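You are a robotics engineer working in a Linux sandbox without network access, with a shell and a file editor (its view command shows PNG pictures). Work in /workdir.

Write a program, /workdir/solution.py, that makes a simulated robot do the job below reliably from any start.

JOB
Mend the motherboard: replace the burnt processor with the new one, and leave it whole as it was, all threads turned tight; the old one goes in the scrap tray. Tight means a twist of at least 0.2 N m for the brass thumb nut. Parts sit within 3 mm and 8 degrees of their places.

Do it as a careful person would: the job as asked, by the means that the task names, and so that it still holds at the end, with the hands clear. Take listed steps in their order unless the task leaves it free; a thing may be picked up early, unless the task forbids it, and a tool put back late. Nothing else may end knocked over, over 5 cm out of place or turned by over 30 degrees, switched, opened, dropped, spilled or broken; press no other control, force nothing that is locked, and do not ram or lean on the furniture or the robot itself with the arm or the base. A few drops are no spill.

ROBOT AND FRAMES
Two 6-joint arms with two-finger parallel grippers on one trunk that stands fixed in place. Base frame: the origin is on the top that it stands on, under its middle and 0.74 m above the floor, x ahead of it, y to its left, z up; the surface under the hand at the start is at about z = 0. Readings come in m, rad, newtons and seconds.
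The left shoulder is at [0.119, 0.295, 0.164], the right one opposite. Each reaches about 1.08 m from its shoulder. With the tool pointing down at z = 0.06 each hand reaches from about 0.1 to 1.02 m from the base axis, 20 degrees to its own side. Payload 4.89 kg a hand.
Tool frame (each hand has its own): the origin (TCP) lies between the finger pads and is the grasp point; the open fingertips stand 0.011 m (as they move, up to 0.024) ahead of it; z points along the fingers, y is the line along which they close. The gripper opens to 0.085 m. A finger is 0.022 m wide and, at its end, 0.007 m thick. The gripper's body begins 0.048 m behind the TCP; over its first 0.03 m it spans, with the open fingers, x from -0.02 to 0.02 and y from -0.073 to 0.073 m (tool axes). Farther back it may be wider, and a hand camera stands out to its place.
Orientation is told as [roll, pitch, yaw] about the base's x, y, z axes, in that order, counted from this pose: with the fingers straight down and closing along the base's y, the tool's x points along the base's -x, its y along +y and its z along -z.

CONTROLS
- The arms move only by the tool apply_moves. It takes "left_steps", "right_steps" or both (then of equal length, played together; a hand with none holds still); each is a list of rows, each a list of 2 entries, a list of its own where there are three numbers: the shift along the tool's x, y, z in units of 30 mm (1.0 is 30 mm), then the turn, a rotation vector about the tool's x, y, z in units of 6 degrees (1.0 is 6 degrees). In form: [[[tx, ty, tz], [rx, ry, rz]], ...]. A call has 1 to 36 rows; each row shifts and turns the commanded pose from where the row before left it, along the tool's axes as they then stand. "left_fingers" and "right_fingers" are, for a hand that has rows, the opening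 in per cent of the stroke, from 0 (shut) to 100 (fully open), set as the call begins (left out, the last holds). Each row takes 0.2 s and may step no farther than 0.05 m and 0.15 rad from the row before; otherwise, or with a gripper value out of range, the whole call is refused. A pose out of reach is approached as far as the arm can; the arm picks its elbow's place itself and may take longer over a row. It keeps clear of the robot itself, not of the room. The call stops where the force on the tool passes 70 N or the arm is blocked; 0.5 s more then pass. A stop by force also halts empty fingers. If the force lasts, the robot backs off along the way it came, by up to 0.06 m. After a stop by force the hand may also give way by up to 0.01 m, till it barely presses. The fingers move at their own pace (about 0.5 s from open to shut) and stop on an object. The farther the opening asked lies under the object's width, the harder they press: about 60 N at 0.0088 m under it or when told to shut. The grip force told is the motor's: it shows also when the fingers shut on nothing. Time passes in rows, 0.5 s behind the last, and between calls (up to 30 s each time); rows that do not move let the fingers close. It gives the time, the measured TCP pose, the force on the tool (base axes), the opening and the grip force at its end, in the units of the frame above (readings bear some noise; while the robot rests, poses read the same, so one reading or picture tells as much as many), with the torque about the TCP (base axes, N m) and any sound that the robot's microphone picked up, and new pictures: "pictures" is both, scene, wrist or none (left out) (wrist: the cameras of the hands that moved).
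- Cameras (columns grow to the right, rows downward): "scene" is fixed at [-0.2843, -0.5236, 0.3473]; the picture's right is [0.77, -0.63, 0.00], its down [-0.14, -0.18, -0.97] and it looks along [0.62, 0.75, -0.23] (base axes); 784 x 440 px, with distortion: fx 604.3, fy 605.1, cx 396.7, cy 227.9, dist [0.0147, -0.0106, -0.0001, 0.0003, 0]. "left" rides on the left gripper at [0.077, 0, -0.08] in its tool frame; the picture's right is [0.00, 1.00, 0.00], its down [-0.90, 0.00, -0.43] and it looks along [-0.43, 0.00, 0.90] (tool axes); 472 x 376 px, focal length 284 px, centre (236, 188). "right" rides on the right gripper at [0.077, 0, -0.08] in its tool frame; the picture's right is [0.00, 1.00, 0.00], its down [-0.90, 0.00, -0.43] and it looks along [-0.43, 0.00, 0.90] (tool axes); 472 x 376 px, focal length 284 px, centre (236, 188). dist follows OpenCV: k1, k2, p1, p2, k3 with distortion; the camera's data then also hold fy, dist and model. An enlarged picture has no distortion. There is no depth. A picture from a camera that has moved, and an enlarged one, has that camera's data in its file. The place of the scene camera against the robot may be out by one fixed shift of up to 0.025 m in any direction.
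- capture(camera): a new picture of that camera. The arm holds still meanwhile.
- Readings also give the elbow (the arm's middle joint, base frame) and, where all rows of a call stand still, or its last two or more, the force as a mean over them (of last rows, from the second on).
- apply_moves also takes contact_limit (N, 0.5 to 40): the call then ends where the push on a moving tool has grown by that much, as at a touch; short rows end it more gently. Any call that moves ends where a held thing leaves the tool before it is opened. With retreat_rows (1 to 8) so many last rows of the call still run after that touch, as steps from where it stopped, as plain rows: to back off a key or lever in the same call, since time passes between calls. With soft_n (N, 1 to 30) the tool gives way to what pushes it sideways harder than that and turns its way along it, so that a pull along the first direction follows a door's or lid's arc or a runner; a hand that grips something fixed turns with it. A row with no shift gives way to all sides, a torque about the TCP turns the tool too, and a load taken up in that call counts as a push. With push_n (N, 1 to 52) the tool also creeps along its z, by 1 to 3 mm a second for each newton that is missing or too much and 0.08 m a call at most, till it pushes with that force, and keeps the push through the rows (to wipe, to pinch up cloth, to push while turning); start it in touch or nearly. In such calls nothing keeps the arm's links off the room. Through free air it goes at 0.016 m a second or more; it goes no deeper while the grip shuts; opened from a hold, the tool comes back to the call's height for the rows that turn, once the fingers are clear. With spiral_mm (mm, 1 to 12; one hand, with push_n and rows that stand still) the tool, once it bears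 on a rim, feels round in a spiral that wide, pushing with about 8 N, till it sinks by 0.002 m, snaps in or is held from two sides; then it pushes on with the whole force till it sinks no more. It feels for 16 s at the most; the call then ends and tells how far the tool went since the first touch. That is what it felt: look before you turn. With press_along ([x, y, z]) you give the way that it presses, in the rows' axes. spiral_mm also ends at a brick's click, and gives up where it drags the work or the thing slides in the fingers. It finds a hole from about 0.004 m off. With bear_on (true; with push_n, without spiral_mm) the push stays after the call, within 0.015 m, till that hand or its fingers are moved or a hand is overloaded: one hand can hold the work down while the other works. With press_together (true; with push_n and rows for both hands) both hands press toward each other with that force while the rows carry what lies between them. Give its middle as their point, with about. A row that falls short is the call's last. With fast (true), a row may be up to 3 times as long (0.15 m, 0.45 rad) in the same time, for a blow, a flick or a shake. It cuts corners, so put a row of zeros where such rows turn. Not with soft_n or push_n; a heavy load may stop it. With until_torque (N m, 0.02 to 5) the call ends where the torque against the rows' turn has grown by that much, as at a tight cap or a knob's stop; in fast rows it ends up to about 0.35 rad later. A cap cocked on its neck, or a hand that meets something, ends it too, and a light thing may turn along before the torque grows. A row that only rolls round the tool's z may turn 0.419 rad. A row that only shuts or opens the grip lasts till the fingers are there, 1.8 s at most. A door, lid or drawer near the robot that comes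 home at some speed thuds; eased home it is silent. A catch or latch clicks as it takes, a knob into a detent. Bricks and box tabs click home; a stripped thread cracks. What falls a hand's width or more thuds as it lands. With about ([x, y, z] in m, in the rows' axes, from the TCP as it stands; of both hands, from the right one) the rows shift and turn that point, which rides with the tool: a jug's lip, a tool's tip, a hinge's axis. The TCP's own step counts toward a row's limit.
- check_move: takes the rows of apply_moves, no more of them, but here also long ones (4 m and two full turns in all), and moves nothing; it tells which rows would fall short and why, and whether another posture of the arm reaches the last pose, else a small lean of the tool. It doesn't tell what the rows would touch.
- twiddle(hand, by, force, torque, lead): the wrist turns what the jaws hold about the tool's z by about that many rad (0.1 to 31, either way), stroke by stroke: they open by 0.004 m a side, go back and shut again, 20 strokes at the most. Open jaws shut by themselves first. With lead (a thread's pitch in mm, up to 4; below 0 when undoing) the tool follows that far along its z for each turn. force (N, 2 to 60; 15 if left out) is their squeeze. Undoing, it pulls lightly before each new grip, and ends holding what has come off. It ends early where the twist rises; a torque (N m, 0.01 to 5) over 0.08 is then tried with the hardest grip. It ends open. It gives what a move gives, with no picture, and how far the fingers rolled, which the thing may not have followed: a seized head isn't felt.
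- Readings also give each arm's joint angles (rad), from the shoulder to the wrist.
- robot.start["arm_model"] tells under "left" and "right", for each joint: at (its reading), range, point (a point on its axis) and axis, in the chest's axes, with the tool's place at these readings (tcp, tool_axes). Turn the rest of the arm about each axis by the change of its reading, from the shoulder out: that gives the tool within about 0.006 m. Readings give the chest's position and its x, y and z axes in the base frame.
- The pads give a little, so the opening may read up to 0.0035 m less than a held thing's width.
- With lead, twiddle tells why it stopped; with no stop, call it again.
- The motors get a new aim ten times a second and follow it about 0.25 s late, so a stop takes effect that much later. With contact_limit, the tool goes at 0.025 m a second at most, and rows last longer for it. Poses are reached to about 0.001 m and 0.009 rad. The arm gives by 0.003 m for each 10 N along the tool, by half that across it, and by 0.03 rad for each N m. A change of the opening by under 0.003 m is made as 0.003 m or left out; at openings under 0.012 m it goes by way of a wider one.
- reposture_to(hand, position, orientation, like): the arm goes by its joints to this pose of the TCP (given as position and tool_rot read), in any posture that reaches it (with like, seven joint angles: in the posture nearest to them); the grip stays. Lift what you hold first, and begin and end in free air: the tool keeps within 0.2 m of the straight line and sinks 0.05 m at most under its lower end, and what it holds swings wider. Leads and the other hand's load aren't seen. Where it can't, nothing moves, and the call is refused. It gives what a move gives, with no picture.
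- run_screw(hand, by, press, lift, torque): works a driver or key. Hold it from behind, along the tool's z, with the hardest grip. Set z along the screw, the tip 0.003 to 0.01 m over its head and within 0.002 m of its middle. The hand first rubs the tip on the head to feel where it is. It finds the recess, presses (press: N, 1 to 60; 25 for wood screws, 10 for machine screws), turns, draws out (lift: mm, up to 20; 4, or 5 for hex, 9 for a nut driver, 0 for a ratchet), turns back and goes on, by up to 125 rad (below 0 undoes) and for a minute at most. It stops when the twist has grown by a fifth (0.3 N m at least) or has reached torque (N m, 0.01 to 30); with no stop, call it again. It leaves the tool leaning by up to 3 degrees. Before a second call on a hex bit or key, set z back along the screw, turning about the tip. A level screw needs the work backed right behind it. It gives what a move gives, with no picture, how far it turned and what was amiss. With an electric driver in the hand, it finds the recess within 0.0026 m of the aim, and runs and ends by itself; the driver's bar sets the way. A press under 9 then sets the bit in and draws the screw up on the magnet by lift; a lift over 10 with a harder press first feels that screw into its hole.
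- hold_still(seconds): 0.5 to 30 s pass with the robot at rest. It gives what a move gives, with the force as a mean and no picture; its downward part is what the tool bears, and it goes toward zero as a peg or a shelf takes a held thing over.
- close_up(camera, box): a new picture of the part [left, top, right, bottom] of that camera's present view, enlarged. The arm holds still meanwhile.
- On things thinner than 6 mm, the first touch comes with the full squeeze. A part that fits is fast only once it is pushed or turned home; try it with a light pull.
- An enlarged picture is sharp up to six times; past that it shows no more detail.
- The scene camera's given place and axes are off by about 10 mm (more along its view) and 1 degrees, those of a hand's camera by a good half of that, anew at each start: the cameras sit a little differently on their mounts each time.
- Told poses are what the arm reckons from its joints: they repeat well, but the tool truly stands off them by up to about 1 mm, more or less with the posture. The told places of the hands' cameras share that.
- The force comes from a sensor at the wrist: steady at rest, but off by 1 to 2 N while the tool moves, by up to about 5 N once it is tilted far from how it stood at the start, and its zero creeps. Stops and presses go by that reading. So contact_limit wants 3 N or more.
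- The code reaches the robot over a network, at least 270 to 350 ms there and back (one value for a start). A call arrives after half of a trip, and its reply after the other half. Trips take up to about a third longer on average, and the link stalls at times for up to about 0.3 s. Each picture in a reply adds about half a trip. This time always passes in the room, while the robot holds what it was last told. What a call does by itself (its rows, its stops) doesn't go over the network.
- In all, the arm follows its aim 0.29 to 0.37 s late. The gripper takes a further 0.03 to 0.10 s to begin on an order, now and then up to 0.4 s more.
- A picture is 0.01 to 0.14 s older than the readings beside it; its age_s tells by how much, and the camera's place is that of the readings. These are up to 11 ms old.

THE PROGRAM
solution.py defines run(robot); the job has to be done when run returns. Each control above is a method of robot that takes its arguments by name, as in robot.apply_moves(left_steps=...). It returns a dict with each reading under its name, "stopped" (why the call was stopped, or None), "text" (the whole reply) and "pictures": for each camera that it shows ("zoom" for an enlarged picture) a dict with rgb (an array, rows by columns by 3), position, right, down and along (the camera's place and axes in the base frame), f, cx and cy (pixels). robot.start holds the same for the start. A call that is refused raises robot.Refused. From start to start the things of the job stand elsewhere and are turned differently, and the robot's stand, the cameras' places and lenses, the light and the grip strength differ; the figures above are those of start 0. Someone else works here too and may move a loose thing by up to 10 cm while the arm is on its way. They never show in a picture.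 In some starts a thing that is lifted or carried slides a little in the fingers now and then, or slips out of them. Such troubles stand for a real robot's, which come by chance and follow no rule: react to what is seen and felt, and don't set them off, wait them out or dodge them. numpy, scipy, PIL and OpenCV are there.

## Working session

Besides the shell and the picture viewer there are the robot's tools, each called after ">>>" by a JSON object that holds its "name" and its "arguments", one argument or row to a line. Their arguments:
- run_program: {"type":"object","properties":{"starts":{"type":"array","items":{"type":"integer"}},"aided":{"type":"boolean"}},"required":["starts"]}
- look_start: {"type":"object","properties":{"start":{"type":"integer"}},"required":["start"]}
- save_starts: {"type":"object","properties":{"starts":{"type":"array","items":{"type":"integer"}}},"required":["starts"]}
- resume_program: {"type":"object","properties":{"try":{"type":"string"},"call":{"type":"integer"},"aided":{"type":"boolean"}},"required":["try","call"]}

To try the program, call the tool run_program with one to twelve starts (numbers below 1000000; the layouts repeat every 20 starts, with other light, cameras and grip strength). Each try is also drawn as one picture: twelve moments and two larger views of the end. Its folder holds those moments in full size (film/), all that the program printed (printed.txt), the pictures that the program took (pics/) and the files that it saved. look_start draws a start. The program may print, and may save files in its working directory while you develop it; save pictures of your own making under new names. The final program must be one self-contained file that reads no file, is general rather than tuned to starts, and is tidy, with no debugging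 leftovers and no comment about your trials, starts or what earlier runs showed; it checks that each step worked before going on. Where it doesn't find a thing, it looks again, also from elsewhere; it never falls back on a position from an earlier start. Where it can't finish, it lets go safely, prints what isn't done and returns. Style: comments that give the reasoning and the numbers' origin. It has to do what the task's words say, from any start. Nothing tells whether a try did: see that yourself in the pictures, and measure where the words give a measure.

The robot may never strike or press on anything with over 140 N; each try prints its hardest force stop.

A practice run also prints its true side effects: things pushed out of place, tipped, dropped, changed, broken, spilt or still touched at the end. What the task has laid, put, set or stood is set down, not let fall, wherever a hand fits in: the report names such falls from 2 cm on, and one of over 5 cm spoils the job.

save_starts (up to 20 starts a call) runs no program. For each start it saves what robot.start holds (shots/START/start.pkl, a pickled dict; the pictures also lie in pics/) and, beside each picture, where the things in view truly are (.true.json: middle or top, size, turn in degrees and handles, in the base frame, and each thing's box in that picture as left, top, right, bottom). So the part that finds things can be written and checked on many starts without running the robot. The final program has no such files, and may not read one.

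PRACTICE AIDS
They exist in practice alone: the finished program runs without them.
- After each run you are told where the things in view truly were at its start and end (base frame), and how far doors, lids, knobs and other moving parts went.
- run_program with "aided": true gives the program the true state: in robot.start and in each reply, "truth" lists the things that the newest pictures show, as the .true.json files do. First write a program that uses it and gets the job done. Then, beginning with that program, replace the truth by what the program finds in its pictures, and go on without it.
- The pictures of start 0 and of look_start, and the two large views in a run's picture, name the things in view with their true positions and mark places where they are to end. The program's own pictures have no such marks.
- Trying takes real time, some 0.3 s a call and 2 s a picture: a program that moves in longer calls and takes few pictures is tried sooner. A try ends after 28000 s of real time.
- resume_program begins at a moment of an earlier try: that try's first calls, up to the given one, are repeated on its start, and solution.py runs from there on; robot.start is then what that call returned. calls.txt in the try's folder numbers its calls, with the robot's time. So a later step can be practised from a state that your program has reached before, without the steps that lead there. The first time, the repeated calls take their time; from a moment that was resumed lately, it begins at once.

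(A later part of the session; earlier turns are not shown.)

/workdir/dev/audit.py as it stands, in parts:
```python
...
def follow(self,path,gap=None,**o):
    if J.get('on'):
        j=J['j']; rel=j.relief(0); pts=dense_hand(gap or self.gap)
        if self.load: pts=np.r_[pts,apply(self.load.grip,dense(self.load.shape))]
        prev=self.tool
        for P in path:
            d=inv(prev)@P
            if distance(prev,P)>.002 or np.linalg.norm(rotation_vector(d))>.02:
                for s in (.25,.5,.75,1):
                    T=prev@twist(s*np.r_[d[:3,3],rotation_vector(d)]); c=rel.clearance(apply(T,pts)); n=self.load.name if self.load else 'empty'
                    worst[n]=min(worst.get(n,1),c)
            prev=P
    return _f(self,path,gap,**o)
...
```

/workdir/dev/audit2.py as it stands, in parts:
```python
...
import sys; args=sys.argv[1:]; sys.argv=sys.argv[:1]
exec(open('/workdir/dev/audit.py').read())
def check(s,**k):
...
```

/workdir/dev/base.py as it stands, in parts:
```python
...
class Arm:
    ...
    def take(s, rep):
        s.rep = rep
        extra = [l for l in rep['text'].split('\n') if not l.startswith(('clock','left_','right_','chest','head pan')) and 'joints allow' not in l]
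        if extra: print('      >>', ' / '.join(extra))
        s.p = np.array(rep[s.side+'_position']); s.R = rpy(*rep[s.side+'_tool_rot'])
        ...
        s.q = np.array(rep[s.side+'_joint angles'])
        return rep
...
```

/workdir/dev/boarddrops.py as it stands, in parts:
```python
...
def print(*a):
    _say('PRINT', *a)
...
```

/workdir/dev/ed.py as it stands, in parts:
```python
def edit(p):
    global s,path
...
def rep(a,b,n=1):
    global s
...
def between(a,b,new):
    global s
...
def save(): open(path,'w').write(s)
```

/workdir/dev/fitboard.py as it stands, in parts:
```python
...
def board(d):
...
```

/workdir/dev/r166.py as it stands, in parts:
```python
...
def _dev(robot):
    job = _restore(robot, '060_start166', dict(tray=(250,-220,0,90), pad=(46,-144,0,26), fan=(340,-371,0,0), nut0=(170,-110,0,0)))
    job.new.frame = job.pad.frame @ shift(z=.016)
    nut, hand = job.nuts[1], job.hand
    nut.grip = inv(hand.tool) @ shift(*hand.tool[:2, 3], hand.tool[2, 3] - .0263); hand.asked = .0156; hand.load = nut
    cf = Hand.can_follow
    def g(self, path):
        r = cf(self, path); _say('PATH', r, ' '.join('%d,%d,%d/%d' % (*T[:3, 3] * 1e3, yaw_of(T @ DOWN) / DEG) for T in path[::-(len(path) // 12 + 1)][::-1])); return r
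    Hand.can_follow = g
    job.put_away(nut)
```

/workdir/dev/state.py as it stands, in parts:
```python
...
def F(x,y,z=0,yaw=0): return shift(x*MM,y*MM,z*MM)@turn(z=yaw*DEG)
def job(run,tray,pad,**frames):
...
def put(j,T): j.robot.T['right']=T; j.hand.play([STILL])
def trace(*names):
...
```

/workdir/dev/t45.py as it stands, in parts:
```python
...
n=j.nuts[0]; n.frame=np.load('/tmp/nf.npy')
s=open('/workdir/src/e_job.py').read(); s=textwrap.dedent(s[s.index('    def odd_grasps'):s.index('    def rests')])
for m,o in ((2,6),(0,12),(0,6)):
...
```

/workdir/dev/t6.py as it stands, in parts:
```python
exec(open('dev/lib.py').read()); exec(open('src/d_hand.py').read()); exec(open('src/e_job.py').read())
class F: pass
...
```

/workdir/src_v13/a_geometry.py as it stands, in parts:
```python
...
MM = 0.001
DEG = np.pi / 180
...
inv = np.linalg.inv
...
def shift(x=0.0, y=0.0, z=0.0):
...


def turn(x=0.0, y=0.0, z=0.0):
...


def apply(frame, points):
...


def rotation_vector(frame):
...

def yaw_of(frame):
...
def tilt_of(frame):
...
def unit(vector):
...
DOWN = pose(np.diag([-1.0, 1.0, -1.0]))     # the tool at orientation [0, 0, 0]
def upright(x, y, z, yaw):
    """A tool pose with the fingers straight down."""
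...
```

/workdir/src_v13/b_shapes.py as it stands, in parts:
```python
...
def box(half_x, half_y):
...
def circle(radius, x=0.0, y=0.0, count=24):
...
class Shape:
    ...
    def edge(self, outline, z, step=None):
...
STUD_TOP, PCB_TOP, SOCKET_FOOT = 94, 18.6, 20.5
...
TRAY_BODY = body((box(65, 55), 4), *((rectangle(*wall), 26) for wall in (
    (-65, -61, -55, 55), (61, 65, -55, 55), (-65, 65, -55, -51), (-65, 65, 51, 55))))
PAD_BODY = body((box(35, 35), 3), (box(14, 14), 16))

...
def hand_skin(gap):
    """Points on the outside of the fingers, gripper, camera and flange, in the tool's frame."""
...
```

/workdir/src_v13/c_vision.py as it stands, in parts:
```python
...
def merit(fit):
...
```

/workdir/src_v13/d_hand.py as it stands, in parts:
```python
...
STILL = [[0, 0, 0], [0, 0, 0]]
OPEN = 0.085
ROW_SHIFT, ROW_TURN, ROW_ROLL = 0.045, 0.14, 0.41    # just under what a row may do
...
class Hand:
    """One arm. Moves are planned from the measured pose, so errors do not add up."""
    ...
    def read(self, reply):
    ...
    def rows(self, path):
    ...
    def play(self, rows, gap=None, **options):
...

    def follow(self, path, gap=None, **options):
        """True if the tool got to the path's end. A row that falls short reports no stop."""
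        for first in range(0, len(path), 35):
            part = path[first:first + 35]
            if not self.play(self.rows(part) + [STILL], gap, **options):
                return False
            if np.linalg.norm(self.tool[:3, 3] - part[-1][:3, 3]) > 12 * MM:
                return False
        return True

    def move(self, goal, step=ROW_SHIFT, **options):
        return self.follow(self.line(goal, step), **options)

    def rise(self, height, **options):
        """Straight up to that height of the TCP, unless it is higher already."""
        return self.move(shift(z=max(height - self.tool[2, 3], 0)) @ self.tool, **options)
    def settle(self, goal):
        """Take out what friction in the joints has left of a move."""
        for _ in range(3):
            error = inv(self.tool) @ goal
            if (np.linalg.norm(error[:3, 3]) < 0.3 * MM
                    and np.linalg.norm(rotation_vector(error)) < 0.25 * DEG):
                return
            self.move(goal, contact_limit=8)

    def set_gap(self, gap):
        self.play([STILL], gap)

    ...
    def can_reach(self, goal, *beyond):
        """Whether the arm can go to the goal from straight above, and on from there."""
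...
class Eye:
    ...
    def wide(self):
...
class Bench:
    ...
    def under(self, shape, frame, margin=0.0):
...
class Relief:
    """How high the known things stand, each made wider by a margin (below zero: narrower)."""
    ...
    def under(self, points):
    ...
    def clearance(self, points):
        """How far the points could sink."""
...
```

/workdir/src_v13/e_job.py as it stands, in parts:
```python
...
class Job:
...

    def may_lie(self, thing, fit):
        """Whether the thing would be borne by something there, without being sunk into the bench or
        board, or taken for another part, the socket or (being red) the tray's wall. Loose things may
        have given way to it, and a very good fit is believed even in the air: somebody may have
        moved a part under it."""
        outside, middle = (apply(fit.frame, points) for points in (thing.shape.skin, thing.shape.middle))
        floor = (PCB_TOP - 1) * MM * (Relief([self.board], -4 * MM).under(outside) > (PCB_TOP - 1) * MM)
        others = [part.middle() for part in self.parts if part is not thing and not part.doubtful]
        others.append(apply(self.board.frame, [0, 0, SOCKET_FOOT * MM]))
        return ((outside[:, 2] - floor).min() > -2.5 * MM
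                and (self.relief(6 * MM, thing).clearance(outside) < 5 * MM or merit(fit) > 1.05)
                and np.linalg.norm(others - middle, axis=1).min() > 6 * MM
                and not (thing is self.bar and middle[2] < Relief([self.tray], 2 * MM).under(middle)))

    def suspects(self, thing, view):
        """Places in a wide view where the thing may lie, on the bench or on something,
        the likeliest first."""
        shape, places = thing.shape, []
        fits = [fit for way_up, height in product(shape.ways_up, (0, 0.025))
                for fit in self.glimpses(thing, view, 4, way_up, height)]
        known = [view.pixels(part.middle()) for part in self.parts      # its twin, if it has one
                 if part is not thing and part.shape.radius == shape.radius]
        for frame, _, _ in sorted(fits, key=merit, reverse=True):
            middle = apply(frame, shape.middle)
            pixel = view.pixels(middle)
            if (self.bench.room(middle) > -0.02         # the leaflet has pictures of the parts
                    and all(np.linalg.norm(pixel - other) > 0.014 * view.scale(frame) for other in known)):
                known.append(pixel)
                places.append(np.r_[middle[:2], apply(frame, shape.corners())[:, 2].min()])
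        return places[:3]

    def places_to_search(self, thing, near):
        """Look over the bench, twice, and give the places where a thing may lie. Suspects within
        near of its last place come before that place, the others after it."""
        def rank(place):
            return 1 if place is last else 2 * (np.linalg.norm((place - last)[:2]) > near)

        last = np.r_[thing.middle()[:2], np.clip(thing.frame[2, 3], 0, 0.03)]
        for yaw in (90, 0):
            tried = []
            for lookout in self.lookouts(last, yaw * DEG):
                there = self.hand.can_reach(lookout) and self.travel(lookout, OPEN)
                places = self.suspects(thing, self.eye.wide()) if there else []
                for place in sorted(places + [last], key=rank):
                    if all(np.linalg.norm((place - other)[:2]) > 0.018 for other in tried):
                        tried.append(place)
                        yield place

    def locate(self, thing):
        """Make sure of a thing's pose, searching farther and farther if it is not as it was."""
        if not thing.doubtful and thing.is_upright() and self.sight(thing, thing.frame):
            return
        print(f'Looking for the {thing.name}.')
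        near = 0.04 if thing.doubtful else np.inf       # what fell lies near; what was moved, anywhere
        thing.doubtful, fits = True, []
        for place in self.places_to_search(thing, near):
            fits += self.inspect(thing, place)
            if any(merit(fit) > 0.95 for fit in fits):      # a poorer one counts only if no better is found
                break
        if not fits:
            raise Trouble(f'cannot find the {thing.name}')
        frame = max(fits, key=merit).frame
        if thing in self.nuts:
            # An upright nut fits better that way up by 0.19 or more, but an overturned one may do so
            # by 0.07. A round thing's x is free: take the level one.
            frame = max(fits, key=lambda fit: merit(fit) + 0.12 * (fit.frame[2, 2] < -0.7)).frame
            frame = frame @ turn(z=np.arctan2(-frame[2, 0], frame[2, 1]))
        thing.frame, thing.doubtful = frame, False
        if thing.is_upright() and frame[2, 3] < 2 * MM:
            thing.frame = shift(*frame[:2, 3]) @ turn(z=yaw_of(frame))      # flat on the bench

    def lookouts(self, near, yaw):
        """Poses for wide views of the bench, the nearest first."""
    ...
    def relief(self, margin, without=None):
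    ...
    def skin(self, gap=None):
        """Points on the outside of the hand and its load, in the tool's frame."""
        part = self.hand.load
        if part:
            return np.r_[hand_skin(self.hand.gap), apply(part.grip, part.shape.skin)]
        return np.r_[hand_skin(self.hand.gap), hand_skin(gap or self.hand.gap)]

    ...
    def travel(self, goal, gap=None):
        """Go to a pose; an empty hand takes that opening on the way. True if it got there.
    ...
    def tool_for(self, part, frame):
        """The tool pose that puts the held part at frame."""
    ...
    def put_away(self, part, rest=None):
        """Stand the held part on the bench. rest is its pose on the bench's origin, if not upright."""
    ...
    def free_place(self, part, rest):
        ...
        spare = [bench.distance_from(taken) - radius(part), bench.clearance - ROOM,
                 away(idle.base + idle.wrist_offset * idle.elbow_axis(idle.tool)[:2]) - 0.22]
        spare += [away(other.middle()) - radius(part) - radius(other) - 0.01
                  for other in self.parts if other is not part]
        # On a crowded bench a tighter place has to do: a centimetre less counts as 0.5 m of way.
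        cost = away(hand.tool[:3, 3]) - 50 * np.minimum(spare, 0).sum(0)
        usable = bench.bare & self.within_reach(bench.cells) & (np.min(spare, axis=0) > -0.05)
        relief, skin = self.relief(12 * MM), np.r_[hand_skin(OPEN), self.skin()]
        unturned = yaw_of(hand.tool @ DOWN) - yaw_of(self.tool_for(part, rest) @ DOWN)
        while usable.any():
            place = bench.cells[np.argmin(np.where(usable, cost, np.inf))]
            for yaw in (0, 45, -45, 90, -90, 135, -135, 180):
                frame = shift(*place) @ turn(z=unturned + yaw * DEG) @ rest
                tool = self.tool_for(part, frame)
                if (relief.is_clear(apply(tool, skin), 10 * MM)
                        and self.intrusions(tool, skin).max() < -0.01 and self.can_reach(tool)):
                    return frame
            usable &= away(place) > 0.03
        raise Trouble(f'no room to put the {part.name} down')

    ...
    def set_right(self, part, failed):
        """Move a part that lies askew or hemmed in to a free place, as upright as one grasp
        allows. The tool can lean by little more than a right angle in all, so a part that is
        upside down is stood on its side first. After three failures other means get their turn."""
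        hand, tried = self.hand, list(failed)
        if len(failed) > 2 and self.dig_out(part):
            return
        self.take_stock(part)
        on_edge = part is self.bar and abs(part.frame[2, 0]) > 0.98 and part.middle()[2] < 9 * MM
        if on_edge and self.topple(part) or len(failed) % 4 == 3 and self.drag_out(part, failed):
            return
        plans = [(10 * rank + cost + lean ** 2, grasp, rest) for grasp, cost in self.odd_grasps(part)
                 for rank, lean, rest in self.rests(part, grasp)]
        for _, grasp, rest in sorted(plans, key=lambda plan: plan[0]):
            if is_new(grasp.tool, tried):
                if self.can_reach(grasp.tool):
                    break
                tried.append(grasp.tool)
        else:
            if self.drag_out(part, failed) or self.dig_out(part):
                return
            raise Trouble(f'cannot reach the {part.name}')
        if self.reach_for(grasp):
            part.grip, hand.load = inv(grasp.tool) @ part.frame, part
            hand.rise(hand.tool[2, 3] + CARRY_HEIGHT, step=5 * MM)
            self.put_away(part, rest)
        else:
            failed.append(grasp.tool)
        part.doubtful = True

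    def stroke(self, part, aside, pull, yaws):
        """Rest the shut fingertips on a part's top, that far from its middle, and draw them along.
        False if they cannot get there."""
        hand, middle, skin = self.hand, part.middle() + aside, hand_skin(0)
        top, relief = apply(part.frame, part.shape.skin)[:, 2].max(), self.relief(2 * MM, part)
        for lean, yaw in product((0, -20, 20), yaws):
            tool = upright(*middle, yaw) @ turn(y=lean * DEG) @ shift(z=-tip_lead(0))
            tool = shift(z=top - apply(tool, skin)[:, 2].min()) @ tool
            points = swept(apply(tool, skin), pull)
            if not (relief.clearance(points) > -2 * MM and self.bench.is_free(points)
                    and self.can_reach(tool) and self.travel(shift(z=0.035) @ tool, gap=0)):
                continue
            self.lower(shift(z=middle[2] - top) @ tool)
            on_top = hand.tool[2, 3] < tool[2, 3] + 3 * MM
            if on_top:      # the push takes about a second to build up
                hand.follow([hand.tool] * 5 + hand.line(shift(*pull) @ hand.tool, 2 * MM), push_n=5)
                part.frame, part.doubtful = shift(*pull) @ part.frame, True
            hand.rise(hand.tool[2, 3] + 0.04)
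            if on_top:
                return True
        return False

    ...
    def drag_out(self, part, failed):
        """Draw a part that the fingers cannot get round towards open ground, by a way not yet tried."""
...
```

```bash
cd /workdir && cat > /tmp/p7.py <<'EOF'
exec(open('dev/ed.py').read())
edit('src/d_hand.py')
between("    def follow(self, path","    def move(self, goal",'''    def follow(self, path, gap=None, **options):
        """True if the tool got to the path's end. A row that falls short reports no stop.
        Of a long path, each further call first makes up what the last one has left."""
        for first in range(0, max(len(path) - 1, 1), 34):
            part = path[first:first + 35]
            if not (self.play(self.rows(part) + [STILL], gap, **options)
                    and self.is_at(part[-1], 12 * MM, ROW_TURN)):
                return False
        return True

    def is_at(self, goal, length, angle):
        error = inv(self.tool) @ goal
        return np.linalg.norm(error[:3, 3]) < length and np.linalg.norm(rotation_vector(error)) < angle

''')
between("            error = inv(self.tool) @ goal\n            if (np","    def set_gap",'''            if not self.is_at(goal, 0.3 * MM, 0.25 * DEG):
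                self.move(goal, contact_limit=8)

''')
save()
edit('src/b_shapes.py')
rep("""(-65, 65, -55, -51), (-65, 65, 51, 55))))
""","""(-65, 65, -55, -51), (-65, 65, 51, 55))),
    *((box(3, 3) + corner, 26) for corner in box(60, 50)))                      # rounded corners
""")
save()
edit('src/e_job.py')
rep('''        """Points on the outside of the hand and its load, in the tool's frame."""
''','''        """Points on the outside of the hand and its load, in the tool's frame. The fingers of an empty
        hand count both as they stand and at the opening that they are to take."""
''')
rep("hand_skin(gap or self.hand.gap)","hand_skin(self.hand.gap if gap is None else gap)")
between("    def may_lie(self, thing, fit):","    def suspects(",'''    def may_lie(self, thing, fit):
        """Whether the thing would be borne by something there, without being sunk into the bench or
        board, or taken for another part, the socket or (being red) the tray's wall. Loose things may
        have given way to it. A very good fit is believed anywhere over the bench: somebody may have
        moved a part under it, or it may reach under the board's edge."""
        outside, middle = (apply(fit.frame, points) for points in (thing.shape.skin, thing.shape.middle))
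        over_board = Relief([self.board], -4 * MM).under(outside) > (PCB_TOP - 1) * MM
        borne = (self.relief(6 * MM, thing).clearance(outside) < 5 * MM
                 and (outside[over_board, 2] > (PCB_TOP - 3.5) * MM).all())
        others = [part.middle() for part in self.parts if part is not thing and not part.doubtful]
        others.append(apply(self.board.frame, [0, 0, SOCKET_FOOT * MM]))
        return (outside[:, 2].min() > -2.5 * MM and (borne or merit(fit) > 1.05)
                and np.linalg.norm(others - middle, axis=1).min() > 6 * MM
                and not (thing is self.bar and middle[2] < Relief([self.tray], 2 * MM).under(middle)))

''')
between("    def places_to_search(","    def locate(self",'''    def places_to_search(self, thing, near):
        """Look over the bench, twice, and give the places where a thing may lie. Suspects within
        near of its last place come before that place, the others after it. Then come the places
        round it, for a wide view misses a dark thing that leans among the board's dark parts."""
        def rank(place):
            return 1 if place is last else 2 * (np.linalg.norm((place - last)[:2]) > near)

        last = np.r_[thing.middle()[:2], np.clip(thing.frame[2, 3], 0, 0.03)]
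        ring = [last + [*way, 0] for way in circle(0.05, count=6)]
        for yaw in (90, 0):
            tried = []
            for lookout in self.lookouts(last, yaw * DEG):
                there = self.hand.can_reach(lookout) and self.travel(lookout, OPEN)
                places = self.suspects(thing, self.eye.wide()) if there else []
                for place in sorted(places + [last], key=rank) + ring:
                    if all(np.linalg.norm((place - other)[:2]) > 0.018 for other in tried):
                        tried.append(place)
                        yield place

''')
rep('''        unturned = yaw_of(hand.tool @ DOWN) - yaw_of(self.tool_for(part, rest) @ DOWN)
''','''        best_yaw = yaw_of(hand.tool @ DOWN) - yaw_of(self.tool_for(part, rest) @ DOWN)
        if rest[2, 2] < 0.5 and abs(rest[2, 2] - part.frame[2, 2]) < 0.2:
            best_yaw += 135 * DEG       # it stays overturned: the next grasp needs other ways to lean
''')
rep("turn(z=unturned + yaw * DEG)","turn(z=best_yaw + yaw * DEG)")
rep('''            self.put_away(part, rest)
        else:''','''            try:
                self.put_away(part, rest)
            except Trouble:     # nowhere is there room to lean so far
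                self.put_away(part)
        else:''')
rep('''                    and self.can_reach(tool) and self.travel(shift(z=0.035) @ tool, gap=0)):''',
'''                    and self.can_reach(tool) and self.can_reach(shift(*pull) @ tool)
                    and self.travel(shift(z=0.035) @ tool, gap=0)):''')
save()
EOF
python3 /tmp/p7.py; sed -i 's/dense_hand(gap or self.gap)/dense_hand(self.gap if gap is None else gap)/' dev/audit.py; grep -n " or self\.\| or hand\.\| or 0" src/*.py; cat dev/auto.py; cat dev/cases.txt | tail -5
```

```text
src/b_shapes.py:74:        points, directions = along(outline, step or self.step)
src/e_job.py:755:            if self.drag_out(part, failed) or self.dig_out(part):
src/e_job.py:904:            nut.height_error = np.clip(self.nut_height(nut, 0) or 0, -1.2 * MM, 1.2 * MM)
src/e_job.py:1094:        height = self.nut_height(nut, 0) or 0
# resume any logged run at a call: finds the run and call by the hand's position, rebuilds the Job, goes on for STEPS steps
exec(open('/workdir/dev/restore.py').read())
import re as _re
def _dev(robot):
    p = np.array(robot.start['right_position']) * 1e3
    for run_, call, steps_, over_, lost_ in eval(open('/workdir/dev/cases.txt').read()):
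        lines = open('/workdir/runs/%s/log.txt' % run_).read().split('\n')
        k = next(i for i, l in enumerate(lines) if ' #%d ' % call in l)
        q = np.array(_re.findall(r'\[([^\]]*)\]', lines[k])[0].split(), float)
        if np.abs(p - q).max() < 0.6: break
    else: raise SystemExit('no case')
    names = {'fan': 'fan', 'first thumb nut': 'nut0', 'second thumb nut': 'nut1', 'clamp bar': 'bar', 'heat sink': 'sink', 'burnt processor': 'old', 'new processor': 'new', 'scrap tray': 'tray'}
    frames, step, lost = {}, None, None
    for l in lines[:k + 1]:
        m = _re.search(r'SIGHT (.*) True \[([^\]]*)\]\[([^\]]*)\]', l) or _re.search(r'DROP (.*) \[([^\]]*)\]\[([^\]]*)\]', l)
        if m: frames[names[m[1]]] = (*map(float, m[2].split()), float(m[3].split()[2]))
        m = _re.search(r'The (.*) has slipped', l)
        if m: lost = m[1]
        m = _re.search(r'MISFIT ([a-z ]*) \d', l) or _re.search(r'NUT()xx', l)
        if m: frames.pop(names[m[1]], None)
        m = _re.search(r'\d (TAKE_OFF|SCRAP|PUT_ON|SCREW_ON|TIGHTEN) ?(.*)', l)
        if m and not (m[1] == 'PUT_ON' and 'nut' in m[2]): step, lost = (m[1].lower(), m[2].strip()), None
    st = int(run_.split('start')[1]) % 20; frames.update(over_); lost = lost_ or lost
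    frames.setdefault('tray', (800, 800, 0, 0)); frames['pad'] = (800, 800, 0, 0)
    job = _restore(robot, run_, frames)
    views = []
    for f in sorted((f for f in _glob.glob('/workdir/runs/%s/pics/*right.png' % run_) if '/000_' not in f), key=lambda f: int(f.split('/')[-1].split('_')[0]))[:3]:
        c = _json.load(open(f.replace('.png', '.json'))); c['rgb'] = cv2.imread(f)[..., ::-1]
        v = View(c, np.eye(4), OPEN, job.eye.mount_error, job.eye.bench_chroma); v.tool = v.told @ inv(job.eye.mount); views.append(v)
    for th in (job.pad, job.tray):
        if th.frame[0, 3] > .7: th.frame = None; job.spot(th, views)
    if 'new' not in frames and step[0] in ('take_off', 'scrap'): job.new.frame = job.pad.frame @ shift(z=.016)
    job.bench.finish((job.board, job.tray, job.pad))
    np.savez('cal.npz', e=job.eye.mount_error, b=job.board.frame, c=job.eye.bench_chroma)
    for part in job.parts:
        if part.name == lost: part.doubtful = True
    steps = job.steps()
    i = next(i for i, s in enumerate(steps) if s[1].__name__ in (step[0], 'g') and {'take_off': 'taken off', 'scrap': 'laid in', 'put_on': ' on', 'screw_on': 'screwed', 'tighten': 'tight'}[step[0]] in s[0] and step[1] in s[0] and not (step[0] == 'put_on' and 'off' in s[0]))
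    _say('RESUME', run_, call, steps[i][0], lost, {n: np.round(f) for n, f in frames.items()})
    try:
        for _, f, *a in steps[i:i + steps_]: f(*a)
        print('steps done')
    except Trouble as e: print(e)
    job.withdraw()
[('049_start427',588,1,{'nut0':(199,-45,20,0)},'first thumb nut'),
('049_start439',544,1,{'nut0':(326,-378,0,0)},'clamp bar'),
('049_start421',252,1,{'nut0':(271,-141,0,0),'bar':(150,-122,0,0)},'clamp bar'),
('049_start420',379,1,{},'second thumb nut')]
```

```bash
cd /workdir && cat > dev/audit3.py <<'EOF'
"""recovery moves on a fake robot: least true clearance on every travel"""
import sys; args=sys.argv[1:]; sys.argv=sys.argv[:1]
exec(open('/workdir/dev/audit.py').read())
if args[0]=='old':
    _sk=Job.skin; Job.skin=lambda s,gap=None:_sk(s,gap or None)
Job.take_stock=lambda *a:None; Job.dig_out=lambda *a:False
rng=np.random.default_rng(int(args[1])); res=[]
for i in range(int(args[2])):
    run,tray=[('064_start307',-320),('060_start166',-220),('065_start475',-120)][i%3]
    j=J['j']=job(run,F(250,tray,0,90),F(30,tray+110,0,-125)); worst.clear()
    k=rng.integers(7); part=j.parts[k]
    for n,p in enumerate(j.parts[:k]): p.frame=F(380+100*(n%2),-400-90*(n//2))
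    xy=(j.board.frame[:2,3] if rng.random()<.7 else j.tray.frame[:2,3])+rng.uniform(-.07,.07,2)
    up=part.shape.ways_up[rng.integers(len(part.shape.ways_up))] if rng.random()<.5 else np.eye(4)
    fr=shift(*xy,.2)@turn(z=rng.uniform(0,7))@turn(x=rng.uniform(0,.5)*(rng.random()<.6))@up
    part.frame=shift(z=-j.relief(0,part).clearance(apply(fr,part.shape.skin)))@fr
    put(j,upright(*(xy+.17*unit(rng.normal(size=2))*[.3,1]),.16,rng.uniform(0,3)))
    msg=''
    try:
        if i%2: j.drag_out(part,[])
        else: j.set_right(part,[])
        if not j.hand.load: j.travel(j.lookouts(part.middle(),90*DEG)[0],OPEN)
    except Trouble as e: msg=e
    w={n.split()[0]:round(c*1e3) for n,c in worst.items()}; res.append(w.get('empty',99))
    if msg or w.get('empty',99)<24 or min(w.values(),default=99)<9: print(i,part.name,w,msg,flush=True)
print('least empty',sorted(res)[:8])
EOF
export OMP_NUM_THREADS=1; timeout 560 python3 dev/audit3.py old 1 160 > /tmp/o1 2>&1 & timeout 560 python3 dev/audit3.py new 1 160 > /tmp/o2 2>&1; wait; cat /tmp/o1; echo; cat /tmp/o2
```

```text
11 clamp bar {'empty': 22} 
13 second thumb nut {'empty': 22} 
14 fan {'empty': 19, 'fan': 16} 
17 clamp bar {'empty': 22} 
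25 burnt processor {'empty': 22} 
29 clamp bar {'empty': 22} 
35 second thumb nut {'empty': 22} 
37 heat sink {'empty': 11} 
39 heat sink {'empty': 22} 
41 fan {'empty': 22} 
43 burnt processor {'empty': 22} 
45 heat sink {'empty': -6} 
47 first thumb nut {'empty': 12} 
49 fan {'empty': 22} 
53 fan {'empty': 22} 
55 burnt processor {'empty': -12} 
57 second thumb nut {'empty': -6} 
59 first thumb nut {'empty': 22} 
   no way [ 201.6 -133.2   74.7] [ 36.7 -27.8 100.8]
   no way [ 450. -250.  250.] [ 0.  0. 90.]
66 burnt processor {'empty': 80, 'burnt': -33} 
67 new processor {'empty': 0} 
69 fan {'empty': 22} 
71 burnt processor {'empty': 22} 
73 first thumb nut {'empty': 14} 
75 burnt processor {'empty': 22} 
77 heat sink {'empty': 22} 
79 new processor {'empty': 22} 
85 clamp bar {'empty': 22} 
87 second thumb nut {'empty': 22} 
93 heat sink {'empty': 22} 
101 clamp bar {'empty': 22} 
103 first thumb nut {'empty': 19} 
107 new processor {'empty': -9} 
108 fan {'empty': 19, 'fan': 17} 
109 second thumb nut {'empty': 22} 
113 burnt processor {'empty': -15} 
115 new processor {'empty': 22} 
117 fan {'empty': 22} 
121 fan {'empty': 22} 
123 heat sink {'empty': 23} 
125 clamp bar {'empty': 22} 
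131 burnt processor {'empty': -19} 
135 first thumb nut {'empty': 23} 
137 new processor {'empty': 22} 
139 heat sink {'empty': -6} 
143 new processor {'empty': 3} 
145 new processor {'empty': 22} 
147 heat sink {'empty': 22} 
149 new processor {'empty': 22} 
153 first thumb nut {'empty': 5} 
159 second thumb nut {'empty': 9} 
least empty [-19, -15, -12, -9, -6, -6, -6, 0]

14 fan {'empty': 19, 'fan': 16} 
   no way [ 201.6 -133.2   74.7] [ 36.7 -27.8 100.8]
   no way [ 450. -250.  250.] [ 0.  0. 90.]
66 burnt processor {'empty': 80, 'burnt': -33} 
108 fan {'empty': 19, 'fan': 17} 
least empty [19, 19, 25, 35, 35, 35, 35, 35]
```

```bash
cd /workdir && python3 - <<'EOF'
s=open('dev/audit3.py').read()
s=s.replace("    msg=''\n","""    msg=''
    if len(args)>3:
        if str(i) not in args[3:]: continue
        _f3=Hand.follow
        def f3(self,path,gap=None,**o):
            worst.clear(); r=_f3(self,path,gap,**o); print('      follow',len(path),six(path[-1]@DOWN),'tilt %.0f'%(tilt_of(path[-1]@DOWN)/DEG),{n:round(c*1e3) for n,c in worst.items()},r,'wrist %.2f'%self.wrist); return r
        Hand.follow=f3; trace('travel','free_place','reach_for'); print(six(part.frame))
""")
open('dev/audit3.py','w').write(s)
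EOF
export OMP_NUM_THREADS=1; python3 dev/audit3.py new 1 70 66; timeout 500 python3 dev/audit3.py new 2 500 > /tmp/o1 2>&1 & timeout 500 python3 dev/audit3.py new 3 500 > /tmp/o2 2>&1; wait; cat /tmp/o1 /tmp/o2
```

```text
[149.3 -96.1  46. ] [179.1 -18.4  -0. ]
      follow 24 [144.8 -95.2 149.7] [  0.    0.  -11.7] tilt 0 {'empty': 80} True wrist 1.11
      follow 13 [144.8 -95.2  91.5] [ -4.1 -39.9 -11.2] tilt 40 {'empty': 88} True wrist 1.58
   travel [144.8 -95.2  91.5] [ 14.3 139.4  -5.2] 0.052000000000000005 -> True 0.1s
      follow 1 [144.8 -95.2  81.5] [ -4.1 -39.9 -11.2] tilt 40 {} True wrist 1.58
      follow 5 [144.8 -95.2  56.5] [ -4.1 -39.9 -11.2] tilt 40 {} True wrist 1.58
   reach_for [144.8 -95.2  56.5] [ -4.1 -39.9 -11.2] w40 -> True 0.1s
      follow 3 [144.8 -95.1  68.5] [ -4.1 -39.9 -11.2] tilt 40 {} True wrist 1.58
   free_place burnt processor [ 2.8 -0.  19.3] [ 103.2   -0.  -147.4] -> [ 451.5 -272.4   19.3] [-73.5  39.7 105. ] 0.0s
      follow 10 [144.8 -95.1 134.2] [  0.    0.  -11.7] tilt 0 {'burnt processor': -33} True wrist 1.11
      follow 37 [ 457.8 -281.9   40.2] [  0.    0.  -56.7] tilt 0 {'burnt processor': 13} True wrist 1.00
      follow 16 [ 457.8 -281.9   38.1] [ 34.5  63.9 -49.3] tilt 70 {'burnt processor': 13} True wrist 0.63
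   travel [ 457.8 -281.9   38.1] [-53.8 -99.7 -37.7] -> True 0.3s
      follow 10 [ 457.8 -281.9   18.6] [ 34.5  63.9 -49.3] tilt 70 {} True wrist 0.63
      follow 3 [ 457.8 -281.9   43.6] [ 34.5  63.9 -49.3] tilt 70 {} True wrist 0.63
   no way [ 450. -250.  250.] [ 0.  0. 90.]
   travel [ 450. -250.  250.] [ 127.3 -127.3   -0. ] 0.085 -> False 2.5s
least empty [99]
78 fan {'empty': 19, 'fan': 18} 
126 burnt processor {} cannot reach the burnt processor
   no way [ 224.9 -296.4   80.4] [  66.4   14.4 -142.5]
180 heat sink {'empty': 35, 'heat': -1} 
220 first thumb nut {} cannot reach the first thumb nut
224 fan {'empty': 20, 'fan': 18} 
228 burnt processor {} cannot reach the burnt processor
300 new processor {'empty': 41, 'new': -35} 
306 fan {'empty': 19, 'fan': 14} 
360 fan {'empty': 19, 'fan': 2} 
   no way [ 194.6 -353.2   91.3] [-64.7  21.7 142.5]
454 fan {'empty': 19, 'fan': 16} 
492 clamp bar {} cannot reach the clamp bar
least empty [19, 19, 19, 19, 20, 24, 27, 35]
   no way [ 197.  -139.1   86.5] [  8.3   7.6 -94.9]
42 fan {'empty': 23, 'fan': 16} 
   no way [ 189.6 -105.4  107.9] [ 14.9  16.1 -84.8]
52 heat sink {'empty': 35, 'heat': -13} 
88 fan {'empty': 21, 'fan': 16} 
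90 fan {'empty': 19, 'fan': 15} 
160 fan {'empty': 35, 'fan': 5} 
300 burnt processor {} cannot reach the burnt processor
334 fan {'empty': 20, 'fan': 16} 
380 fan {'empty': 20, 'fan': 16} 
   no way [ 529.6 -495.1   45.6] [ -10.5   -1.9 -159. ]
   no way [ 136.2 -123.   124.2] [ 17.  -41.2  75. ]
least empty [19, 20, 20, 21, 23, 25, 29, 32]
```

```bash
cd /workdir && ls && cat dev/build.sh && ls runs | tail -5 2>/dev/null; diff -rq src src_v13; wc -l src/*.py
```

```text
dev
final_v1.py
final_v2.py
final_v3.py
final_v4.py
final_v5.py
final_v6.py
final_v7.py
pics
runs
shots
solution.py
src
src_v1
src_v10
src_v11
src_v12
src_v13
src_v2
src_v3
src_v4
src_v5
src_v6
src_v7
src_v8
src_v9
start0
survey.py
#!/bin/bash
# build.sh [final | extra dev file]
cd /workdir; cat src/[a-z]_*.py > solution.py; [ "$1" = final ] || cat dev/hook.py $1 >> solution.py; python3 -c "import ast;ast.parse(open('solution.py').read())" && wc -l solution.py; python3 -m pyflakes solution.py 2>/dev/null | head
065_start470
065_start471
065_start475
065_start478
065_start486
Files src/b_shapes.py and src_v13/b_shapes.py differ
Files src/d_hand.py and src_v13/d_hand.py differ
Files src/e_job.py and src_v13/e_job.py differ
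   112 src/a_geometry.py
   346 src/b_shapes.py
   296 src/c_vision.py
   323 src/d_hand.py
  1139 src/e_job.py
  2216 total
```

```bash
cd /workdir && diff -u src_v12/d_hand.py src/d_hand.py; diff -u src_v12/e_job.py src/e_job.py
```

```text
--- src_v12/d_hand.py	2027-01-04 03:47:51.288323612 +0000
+++ src/d_hand.py	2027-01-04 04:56:47.830946122 +0000
@@ -123,15 +123,19 @@
         return not self.reply['stopped']
 
     def follow(self, path, gap=None, **options):
-        """True if the tool got to the path's end. A row that falls short reports no stop."""
-        for first in range(0, len(path), 35):
+        """True if the tool got to the path's end. A row that falls short reports no stop.
+        Of a long path, each further call first makes up what the last one has left."""
+        for first in range(0, max(len(path) - 1, 1), 34):
             part = path[first:first + 35]
-            if not self.play(self.rows(part) + [STILL], gap, **options):
-                return False
-            if np.linalg.norm(self.tool[:3, 3] - part[-1][:3, 3]) > 12 * MM:
+            if not (self.play(self.rows(part) + [STILL], gap, **options)
+                    and self.is_at(part[-1], 12 * MM, ROW_TURN)):
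                 return False
         return True
 
+    def is_at(self, goal, length, angle):
+        error = inv(self.tool) @ goal
+        return np.linalg.norm(error[:3, 3]) < length and np.linalg.norm(rotation_vector(error)) < angle
+
     def move(self, goal, step=ROW_SHIFT, **options):
         return self.follow(self.line(goal, step), **options)
 
@@ -142,11 +146,8 @@
     def settle(self, goal):
         """Take out what friction in the joints has left of a move."""
         for _ in range(3):
-            error = inv(self.tool) @ goal
-            if (np.linalg.norm(error[:3, 3]) < 0.3 * MM
-                    and np.linalg.norm(rotation_vector(error)) < 0.25 * DEG):
-                return
-            self.move(goal, contact_limit=8)
+            if not self.is_at(goal, 0.3 * MM, 0.25 * DEG):
+                self.move(goal, contact_limit=8)
 
     def set_gap(self, gap):
         self.play([STILL], gap)
@@ -221,7 +222,7 @@
         self.form = tuple(map(len, self.axes))
         self.cells = lattice(*self.axes, [0])
         self.bare = np.zeros(len(self.cells), bool)
-        self.clearance = self.low = self.high = None
+        self.clearance = self.heights = self.low = self.high = None
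 
     def add(self, view):
         seen = view.shows(self.cells)
@@ -245,6 +246,9 @@
             tall &= ~self.under(thing.shape, thing.frame, 0.025)
         tall = ndimage.binary_opening(tall.reshape(self.form), np.ones((3, 3)))
         self.clearance = self.distance_from(tall) - self.distance_from(~tall)
+        # The leaflet is a tent that faces the robot: its front rises by 2.5 in 1, its ends are upright.
+        depth = ndimage.distance_transform_edt(tall, sampling=(self.CELL, 10 * self.CELL))
+        self.heights = np.minimum(2.5 * depth.ravel(), OVER_LEAFLET)
 
     def index(self, places):
         """The number of the cell at each place."""
@@ -282,10 +286,11 @@
         """How far the points reach into the tall things; -2 cm if they keep well off."""
         return max(-self.room(points[points[:, 2] < OVER_LEAFLET]).min(initial=0.02), self.overhang(points))
 
-    def is_free(self, points):
-        """Whether the points keep off the tall things, whose outline is wider than their tops."""
+    def is_free(self, points, margin=-5 * MM):
+        """Whether the points keep off the walls, and so high over the tall things."""
+        under = self.heights[self.index(points)]
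         return (self.overhang(points) < self.CELL / 2
-                and (points[:, 2] > np.minimum(-2.5 * self.room(points), OVER_LEAFLET) - 5 * MM).all())
+                and ((under == 0) | (points[:, 2] > under + margin)).all())
 
 
 class Relief:
--- src_v12/e_job.py	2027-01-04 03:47:51.288342462 +0000
+++ src/e_job.py	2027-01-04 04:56:47.831716794 +0000
@@ -242,14 +242,15 @@
     def may_lie(self, thing, fit):
         """Whether the thing would be borne by something there, without being sunk into the bench or
         board, or taken for another part, the socket or (being red) the tray's wall. Loose things may
-        have given way to it, and a very good fit is believed even in the air: somebody may have
-        moved a part under it."""
+        have given way to it. A very good fit is believed anywhere over the bench: somebody may have
+        moved a part under it, or it may reach under the board's edge."""
         outside, middle = (apply(fit.frame, points) for points in (thing.shape.skin, thing.shape.middle))
-        floor = (PCB_TOP - 1) * MM * (Relief([self.board], -4 * MM).under(outside) > (PCB_TOP - 1) * MM)
+        over_board = Relief([self.board], -4 * MM).under(outside) > (PCB_TOP - 1) * MM
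+        borne = (self.relief(6 * MM, thing).clearance(outside) < 5 * MM
+                 and (outside[over_board, 2] > (PCB_TOP - 3.5) * MM).all())
         others = [part.middle() for part in self.parts if part is not thing and not part.doubtful]
         others.append(apply(self.board.frame, [0, 0, SOCKET_FOOT * MM]))
-        return ((outside[:, 2] - floor).min() > -2.5 * MM
-                and (self.relief(6 * MM, thing).clearance(outside) < 5 * MM or merit(fit) > 1.05)
+        return (outside[:, 2].min() > -2.5 * MM and (borne or merit(fit) > 1.05)
                 and np.linalg.norm(others - middle, axis=1).min() > 6 * MM
                 and not (thing is self.bar and middle[2] < Relief([self.tray], 2 * MM).under(middle)))
 
@@ -272,17 +273,19 @@
 
     def places_to_search(self, thing, near):
         """Look over the bench, twice, and give the places where a thing may lie. Suspects within
-        near of its last place come before that place, the others after it."""
+        near of its last place come before that place, the others after it. Then come the places
+        round it, for a wide view misses a dark thing that leans among the board's dark parts."""
         def rank(place):
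             return 1 if place is last else 2 * (np.linalg.norm((place - last)[:2]) > near)
 
         last = np.r_[thing.middle()[:2], np.clip(thing.frame[2, 3], 0, 0.03)]
+        ring = [last + [*way, 0] for way in circle(0.05, count=6)]
         for yaw in (90, 0):
             tried = []
             for lookout in self.lookouts(last, yaw * DEG):
                 there = self.hand.can_reach(lookout) and self.travel(lookout, OPEN)
                 places = self.suspects(thing, self.eye.wide()) if there else []
-                for place in sorted(places + [last], key=rank):
+                for place in sorted(places + [last], key=rank) + ring:
                     if all(np.linalg.norm((place - other)[:2]) > 0.018 for other in tried):
                         tried.append(place)
                         yield place
@@ -343,11 +346,12 @@
                        if thing not in (without, self.hand.load)], margin)
 
     def skin(self, gap=None):
-        """Points on the outside of the hand and its load, in the tool's frame."""
+        """Points on the outside of the hand and its load, in the tool's frame. The fingers of an empty
+        hand count both as they stand and at the opening that they are to take."""
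         part = self.hand.load
         if part:
             return np.r_[hand_skin(self.hand.gap), apply(part.grip, part.shape.skin)]
-        return np.r_[hand_skin(self.hand.gap), hand_skin(gap or self.hand.gap)]
+        return np.r_[hand_skin(self.hand.gap), hand_skin(self.hand.gap if gap is None else gap)]
 
     def outside(self, tool, skin):
         """The points of a hand's skin at a pose, and those of the arm."""
@@ -381,24 +385,16 @@
         yield a, self.board.frame[:2, 3], b
         yield bench.winding_way(a, b, tolls + 1500 * np.maximum(inside, 0))
 
-    def ways(self, goal, gap):
-        """Paths to a pose, round tall things and over low ones, the best first. They differ in
-        their route and in where the tool turns; the last ones go over everything."""
-        def has_room(tool):
-            """A path may come a little nearer to things than its ends, or there might be none.
-            Where the arm's reach leaves no choice, it may pass well over the leaflet's foot."""
-            return ((self.intrusions(tool, skin) <= allowed).all()
-                    or hand.reach(tool[:3, 3]) < INNER_REACH + 0.02
-                    and self.bench.is_free(np.concatenate(self.outside(tool, skin)) - 0.04 * Z))
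-
-        hand, skin = self.hand, self.skin(gap)
+    def paths(self, goal, gap, lift):
+        """Paths to a pose that go so much higher than the low things ask.
+        They differ in their route and in where the tool turns."""
+        hand = self.hand
         step = CARRY_STEP if hand.load else ROW_SHIFT
         start, end = hand.tool[:3, 3], goal[:3, 3]
         axes_at, angle = hand.turning(goal)
         if distance(hand.tool, goal) < 4 * MM and angle < 4 * DEG:      # all but straight up or down
             yield hand.line(goal, step)
-        allowed = np.maximum(self.intrusions(hand.tool, skin), self.intrusions(goal, skin)) + Bench.CELL
-        for lift, route in product((0, OVER_LEAFLET), self.routes(start[:2], end[:2])):
+        for route in self.routes(start[:2], end[:2]):
             corners = np.repeat([[*place, start[2]] for place in route], 2, axis=0)
             even = np.cumsum(np.linalg.norm(np.diff(corners, axis=0, prepend=[start]), axis=1) + 1e-9)
             sudden = [np.arange(len(corners)) > 2 * k for k in np.roll(range(len(route)), -1)]
@@ -412,9 +408,26 @@
                 gone = np.cumsum(np.linalg.norm(legs, axis=1))
                 way[:, 2] = (heights - 1.5 * np.abs(gone - gone[:, None])).max(1)
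                 way = np.r_[way[:1], way, [[*end, 1]]]
-                path = hand.through(way[:, :3], way[:, 3], goal, min(1.5 * step, ROW_SHIFT + 2 * MM))
-                if all(has_room(tool) and not hand.locks(tool, 30 * DEG) for tool in path):
+                yield hand.through(way[:, :3], way[:, 3], goal, min(1.5 * step, ROW_SHIFT + 2 * MM))
+
+    def ways(self, goal, gap):
+        """The paths that have room: first those round the tall things, then those over the leaflet's
+        foot. Those over everything come last, for what falls from there may end anywhere."""
+        hand, skin = self.hand, self.skin(gap)
+        # A path may come a little nearer to things than its ends, or there might be none.
+        allowed = np.maximum(self.intrusions(hand.tool, skin), self.intrusions(goal, skin)) + Bench.CELL
+        for lift in (0, OVER_LEAFLET):
+            tight = []
+            for path in self.paths(goal, gap, lift):
+                if any(hand.locks(tool, 30 * DEG) for tool in path):
+                    continue
+                near = [points for tool in path if (self.intrusions(tool, skin) > allowed).any()
+                        for points in self.outside(tool, skin)]
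+                if not near:
                     yield path
+                elif self.bench.is_free(np.concatenate(near), 0.03):
+                    tight.append(path)
+            yield from tight
 
     def straightened(self, tool, gap=None, most=FAR_LEAN):
         """A tool that leans more than that is moved and turned upright. Gives the pose for it,
@@ -631,11 +644,13 @@
         cost = away(hand.tool[:3, 3]) - 50 * np.minimum(spare, 0).sum(0)
         usable = bench.bare & self.within_reach(bench.cells) & (np.min(spare, axis=0) > -0.05)
         relief, skin = self.relief(12 * MM), np.r_[hand_skin(OPEN), self.skin()]
-        unturned = yaw_of(hand.tool @ DOWN) - yaw_of(self.tool_for(part, rest) @ DOWN)
+        best_yaw = yaw_of(hand.tool @ DOWN) - yaw_of(self.tool_for(part, rest) @ DOWN)
+        if rest[2, 2] < 0.5 and abs(rest[2, 2] - part.frame[2, 2]) < 0.2:
+            best_yaw += 135 * DEG       # it stays overturned: the next grasp needs other ways to lean
         while usable.any():
             place = bench.cells[np.argmin(np.where(usable, cost, np.inf))]
             for yaw in (0, 45, -45, 90, -90, 135, -135, 180):
-                frame = shift(*place) @ turn(z=unturned + yaw * DEG) @ rest
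+                frame = shift(*place) @ turn(z=best_yaw + yaw * DEG) @ rest
                 tool = self.tool_for(part, frame)
                 if (relief.is_clear(apply(tool, skin), 10 * MM)
                         and self.intrusions(tool, skin).max() < -0.01 and self.can_reach(tool)):
@@ -743,7 +758,10 @@
         if self.reach_for(grasp):
             part.grip, hand.load = inv(grasp.tool) @ part.frame, part
             hand.rise(hand.tool[2, 3] + CARRY_HEIGHT, step=5 * MM)
-            self.put_away(part, rest)
+            try:
+                self.put_away(part, rest)
+            except Trouble:     # nowhere is there room to lean so far
+                self.put_away(part)
         else:
             failed.append(grasp.tool)
         part.doubtful = True
@@ -758,7 +776,8 @@
             tool = shift(z=top - apply(tool, skin)[:, 2].min()) @ tool
             points = swept(apply(tool, skin), pull)
             if not (relief.clearance(points) > -2 * MM and self.bench.is_free(points)
-                    and self.can_reach(tool) and self.travel(shift(z=0.035) @ tool, gap=0)):
+                    and self.can_reach(tool) and self.can_reach(shift(*pull) @ tool)
+                    and self.travel(shift(z=0.035) @ tool, gap=0)):
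                 continue
             self.lower(shift(z=middle[2] - top) @ tool)
             on_top = hand.tool[2, 3] < tool[2, 3] + 3 * MM
```

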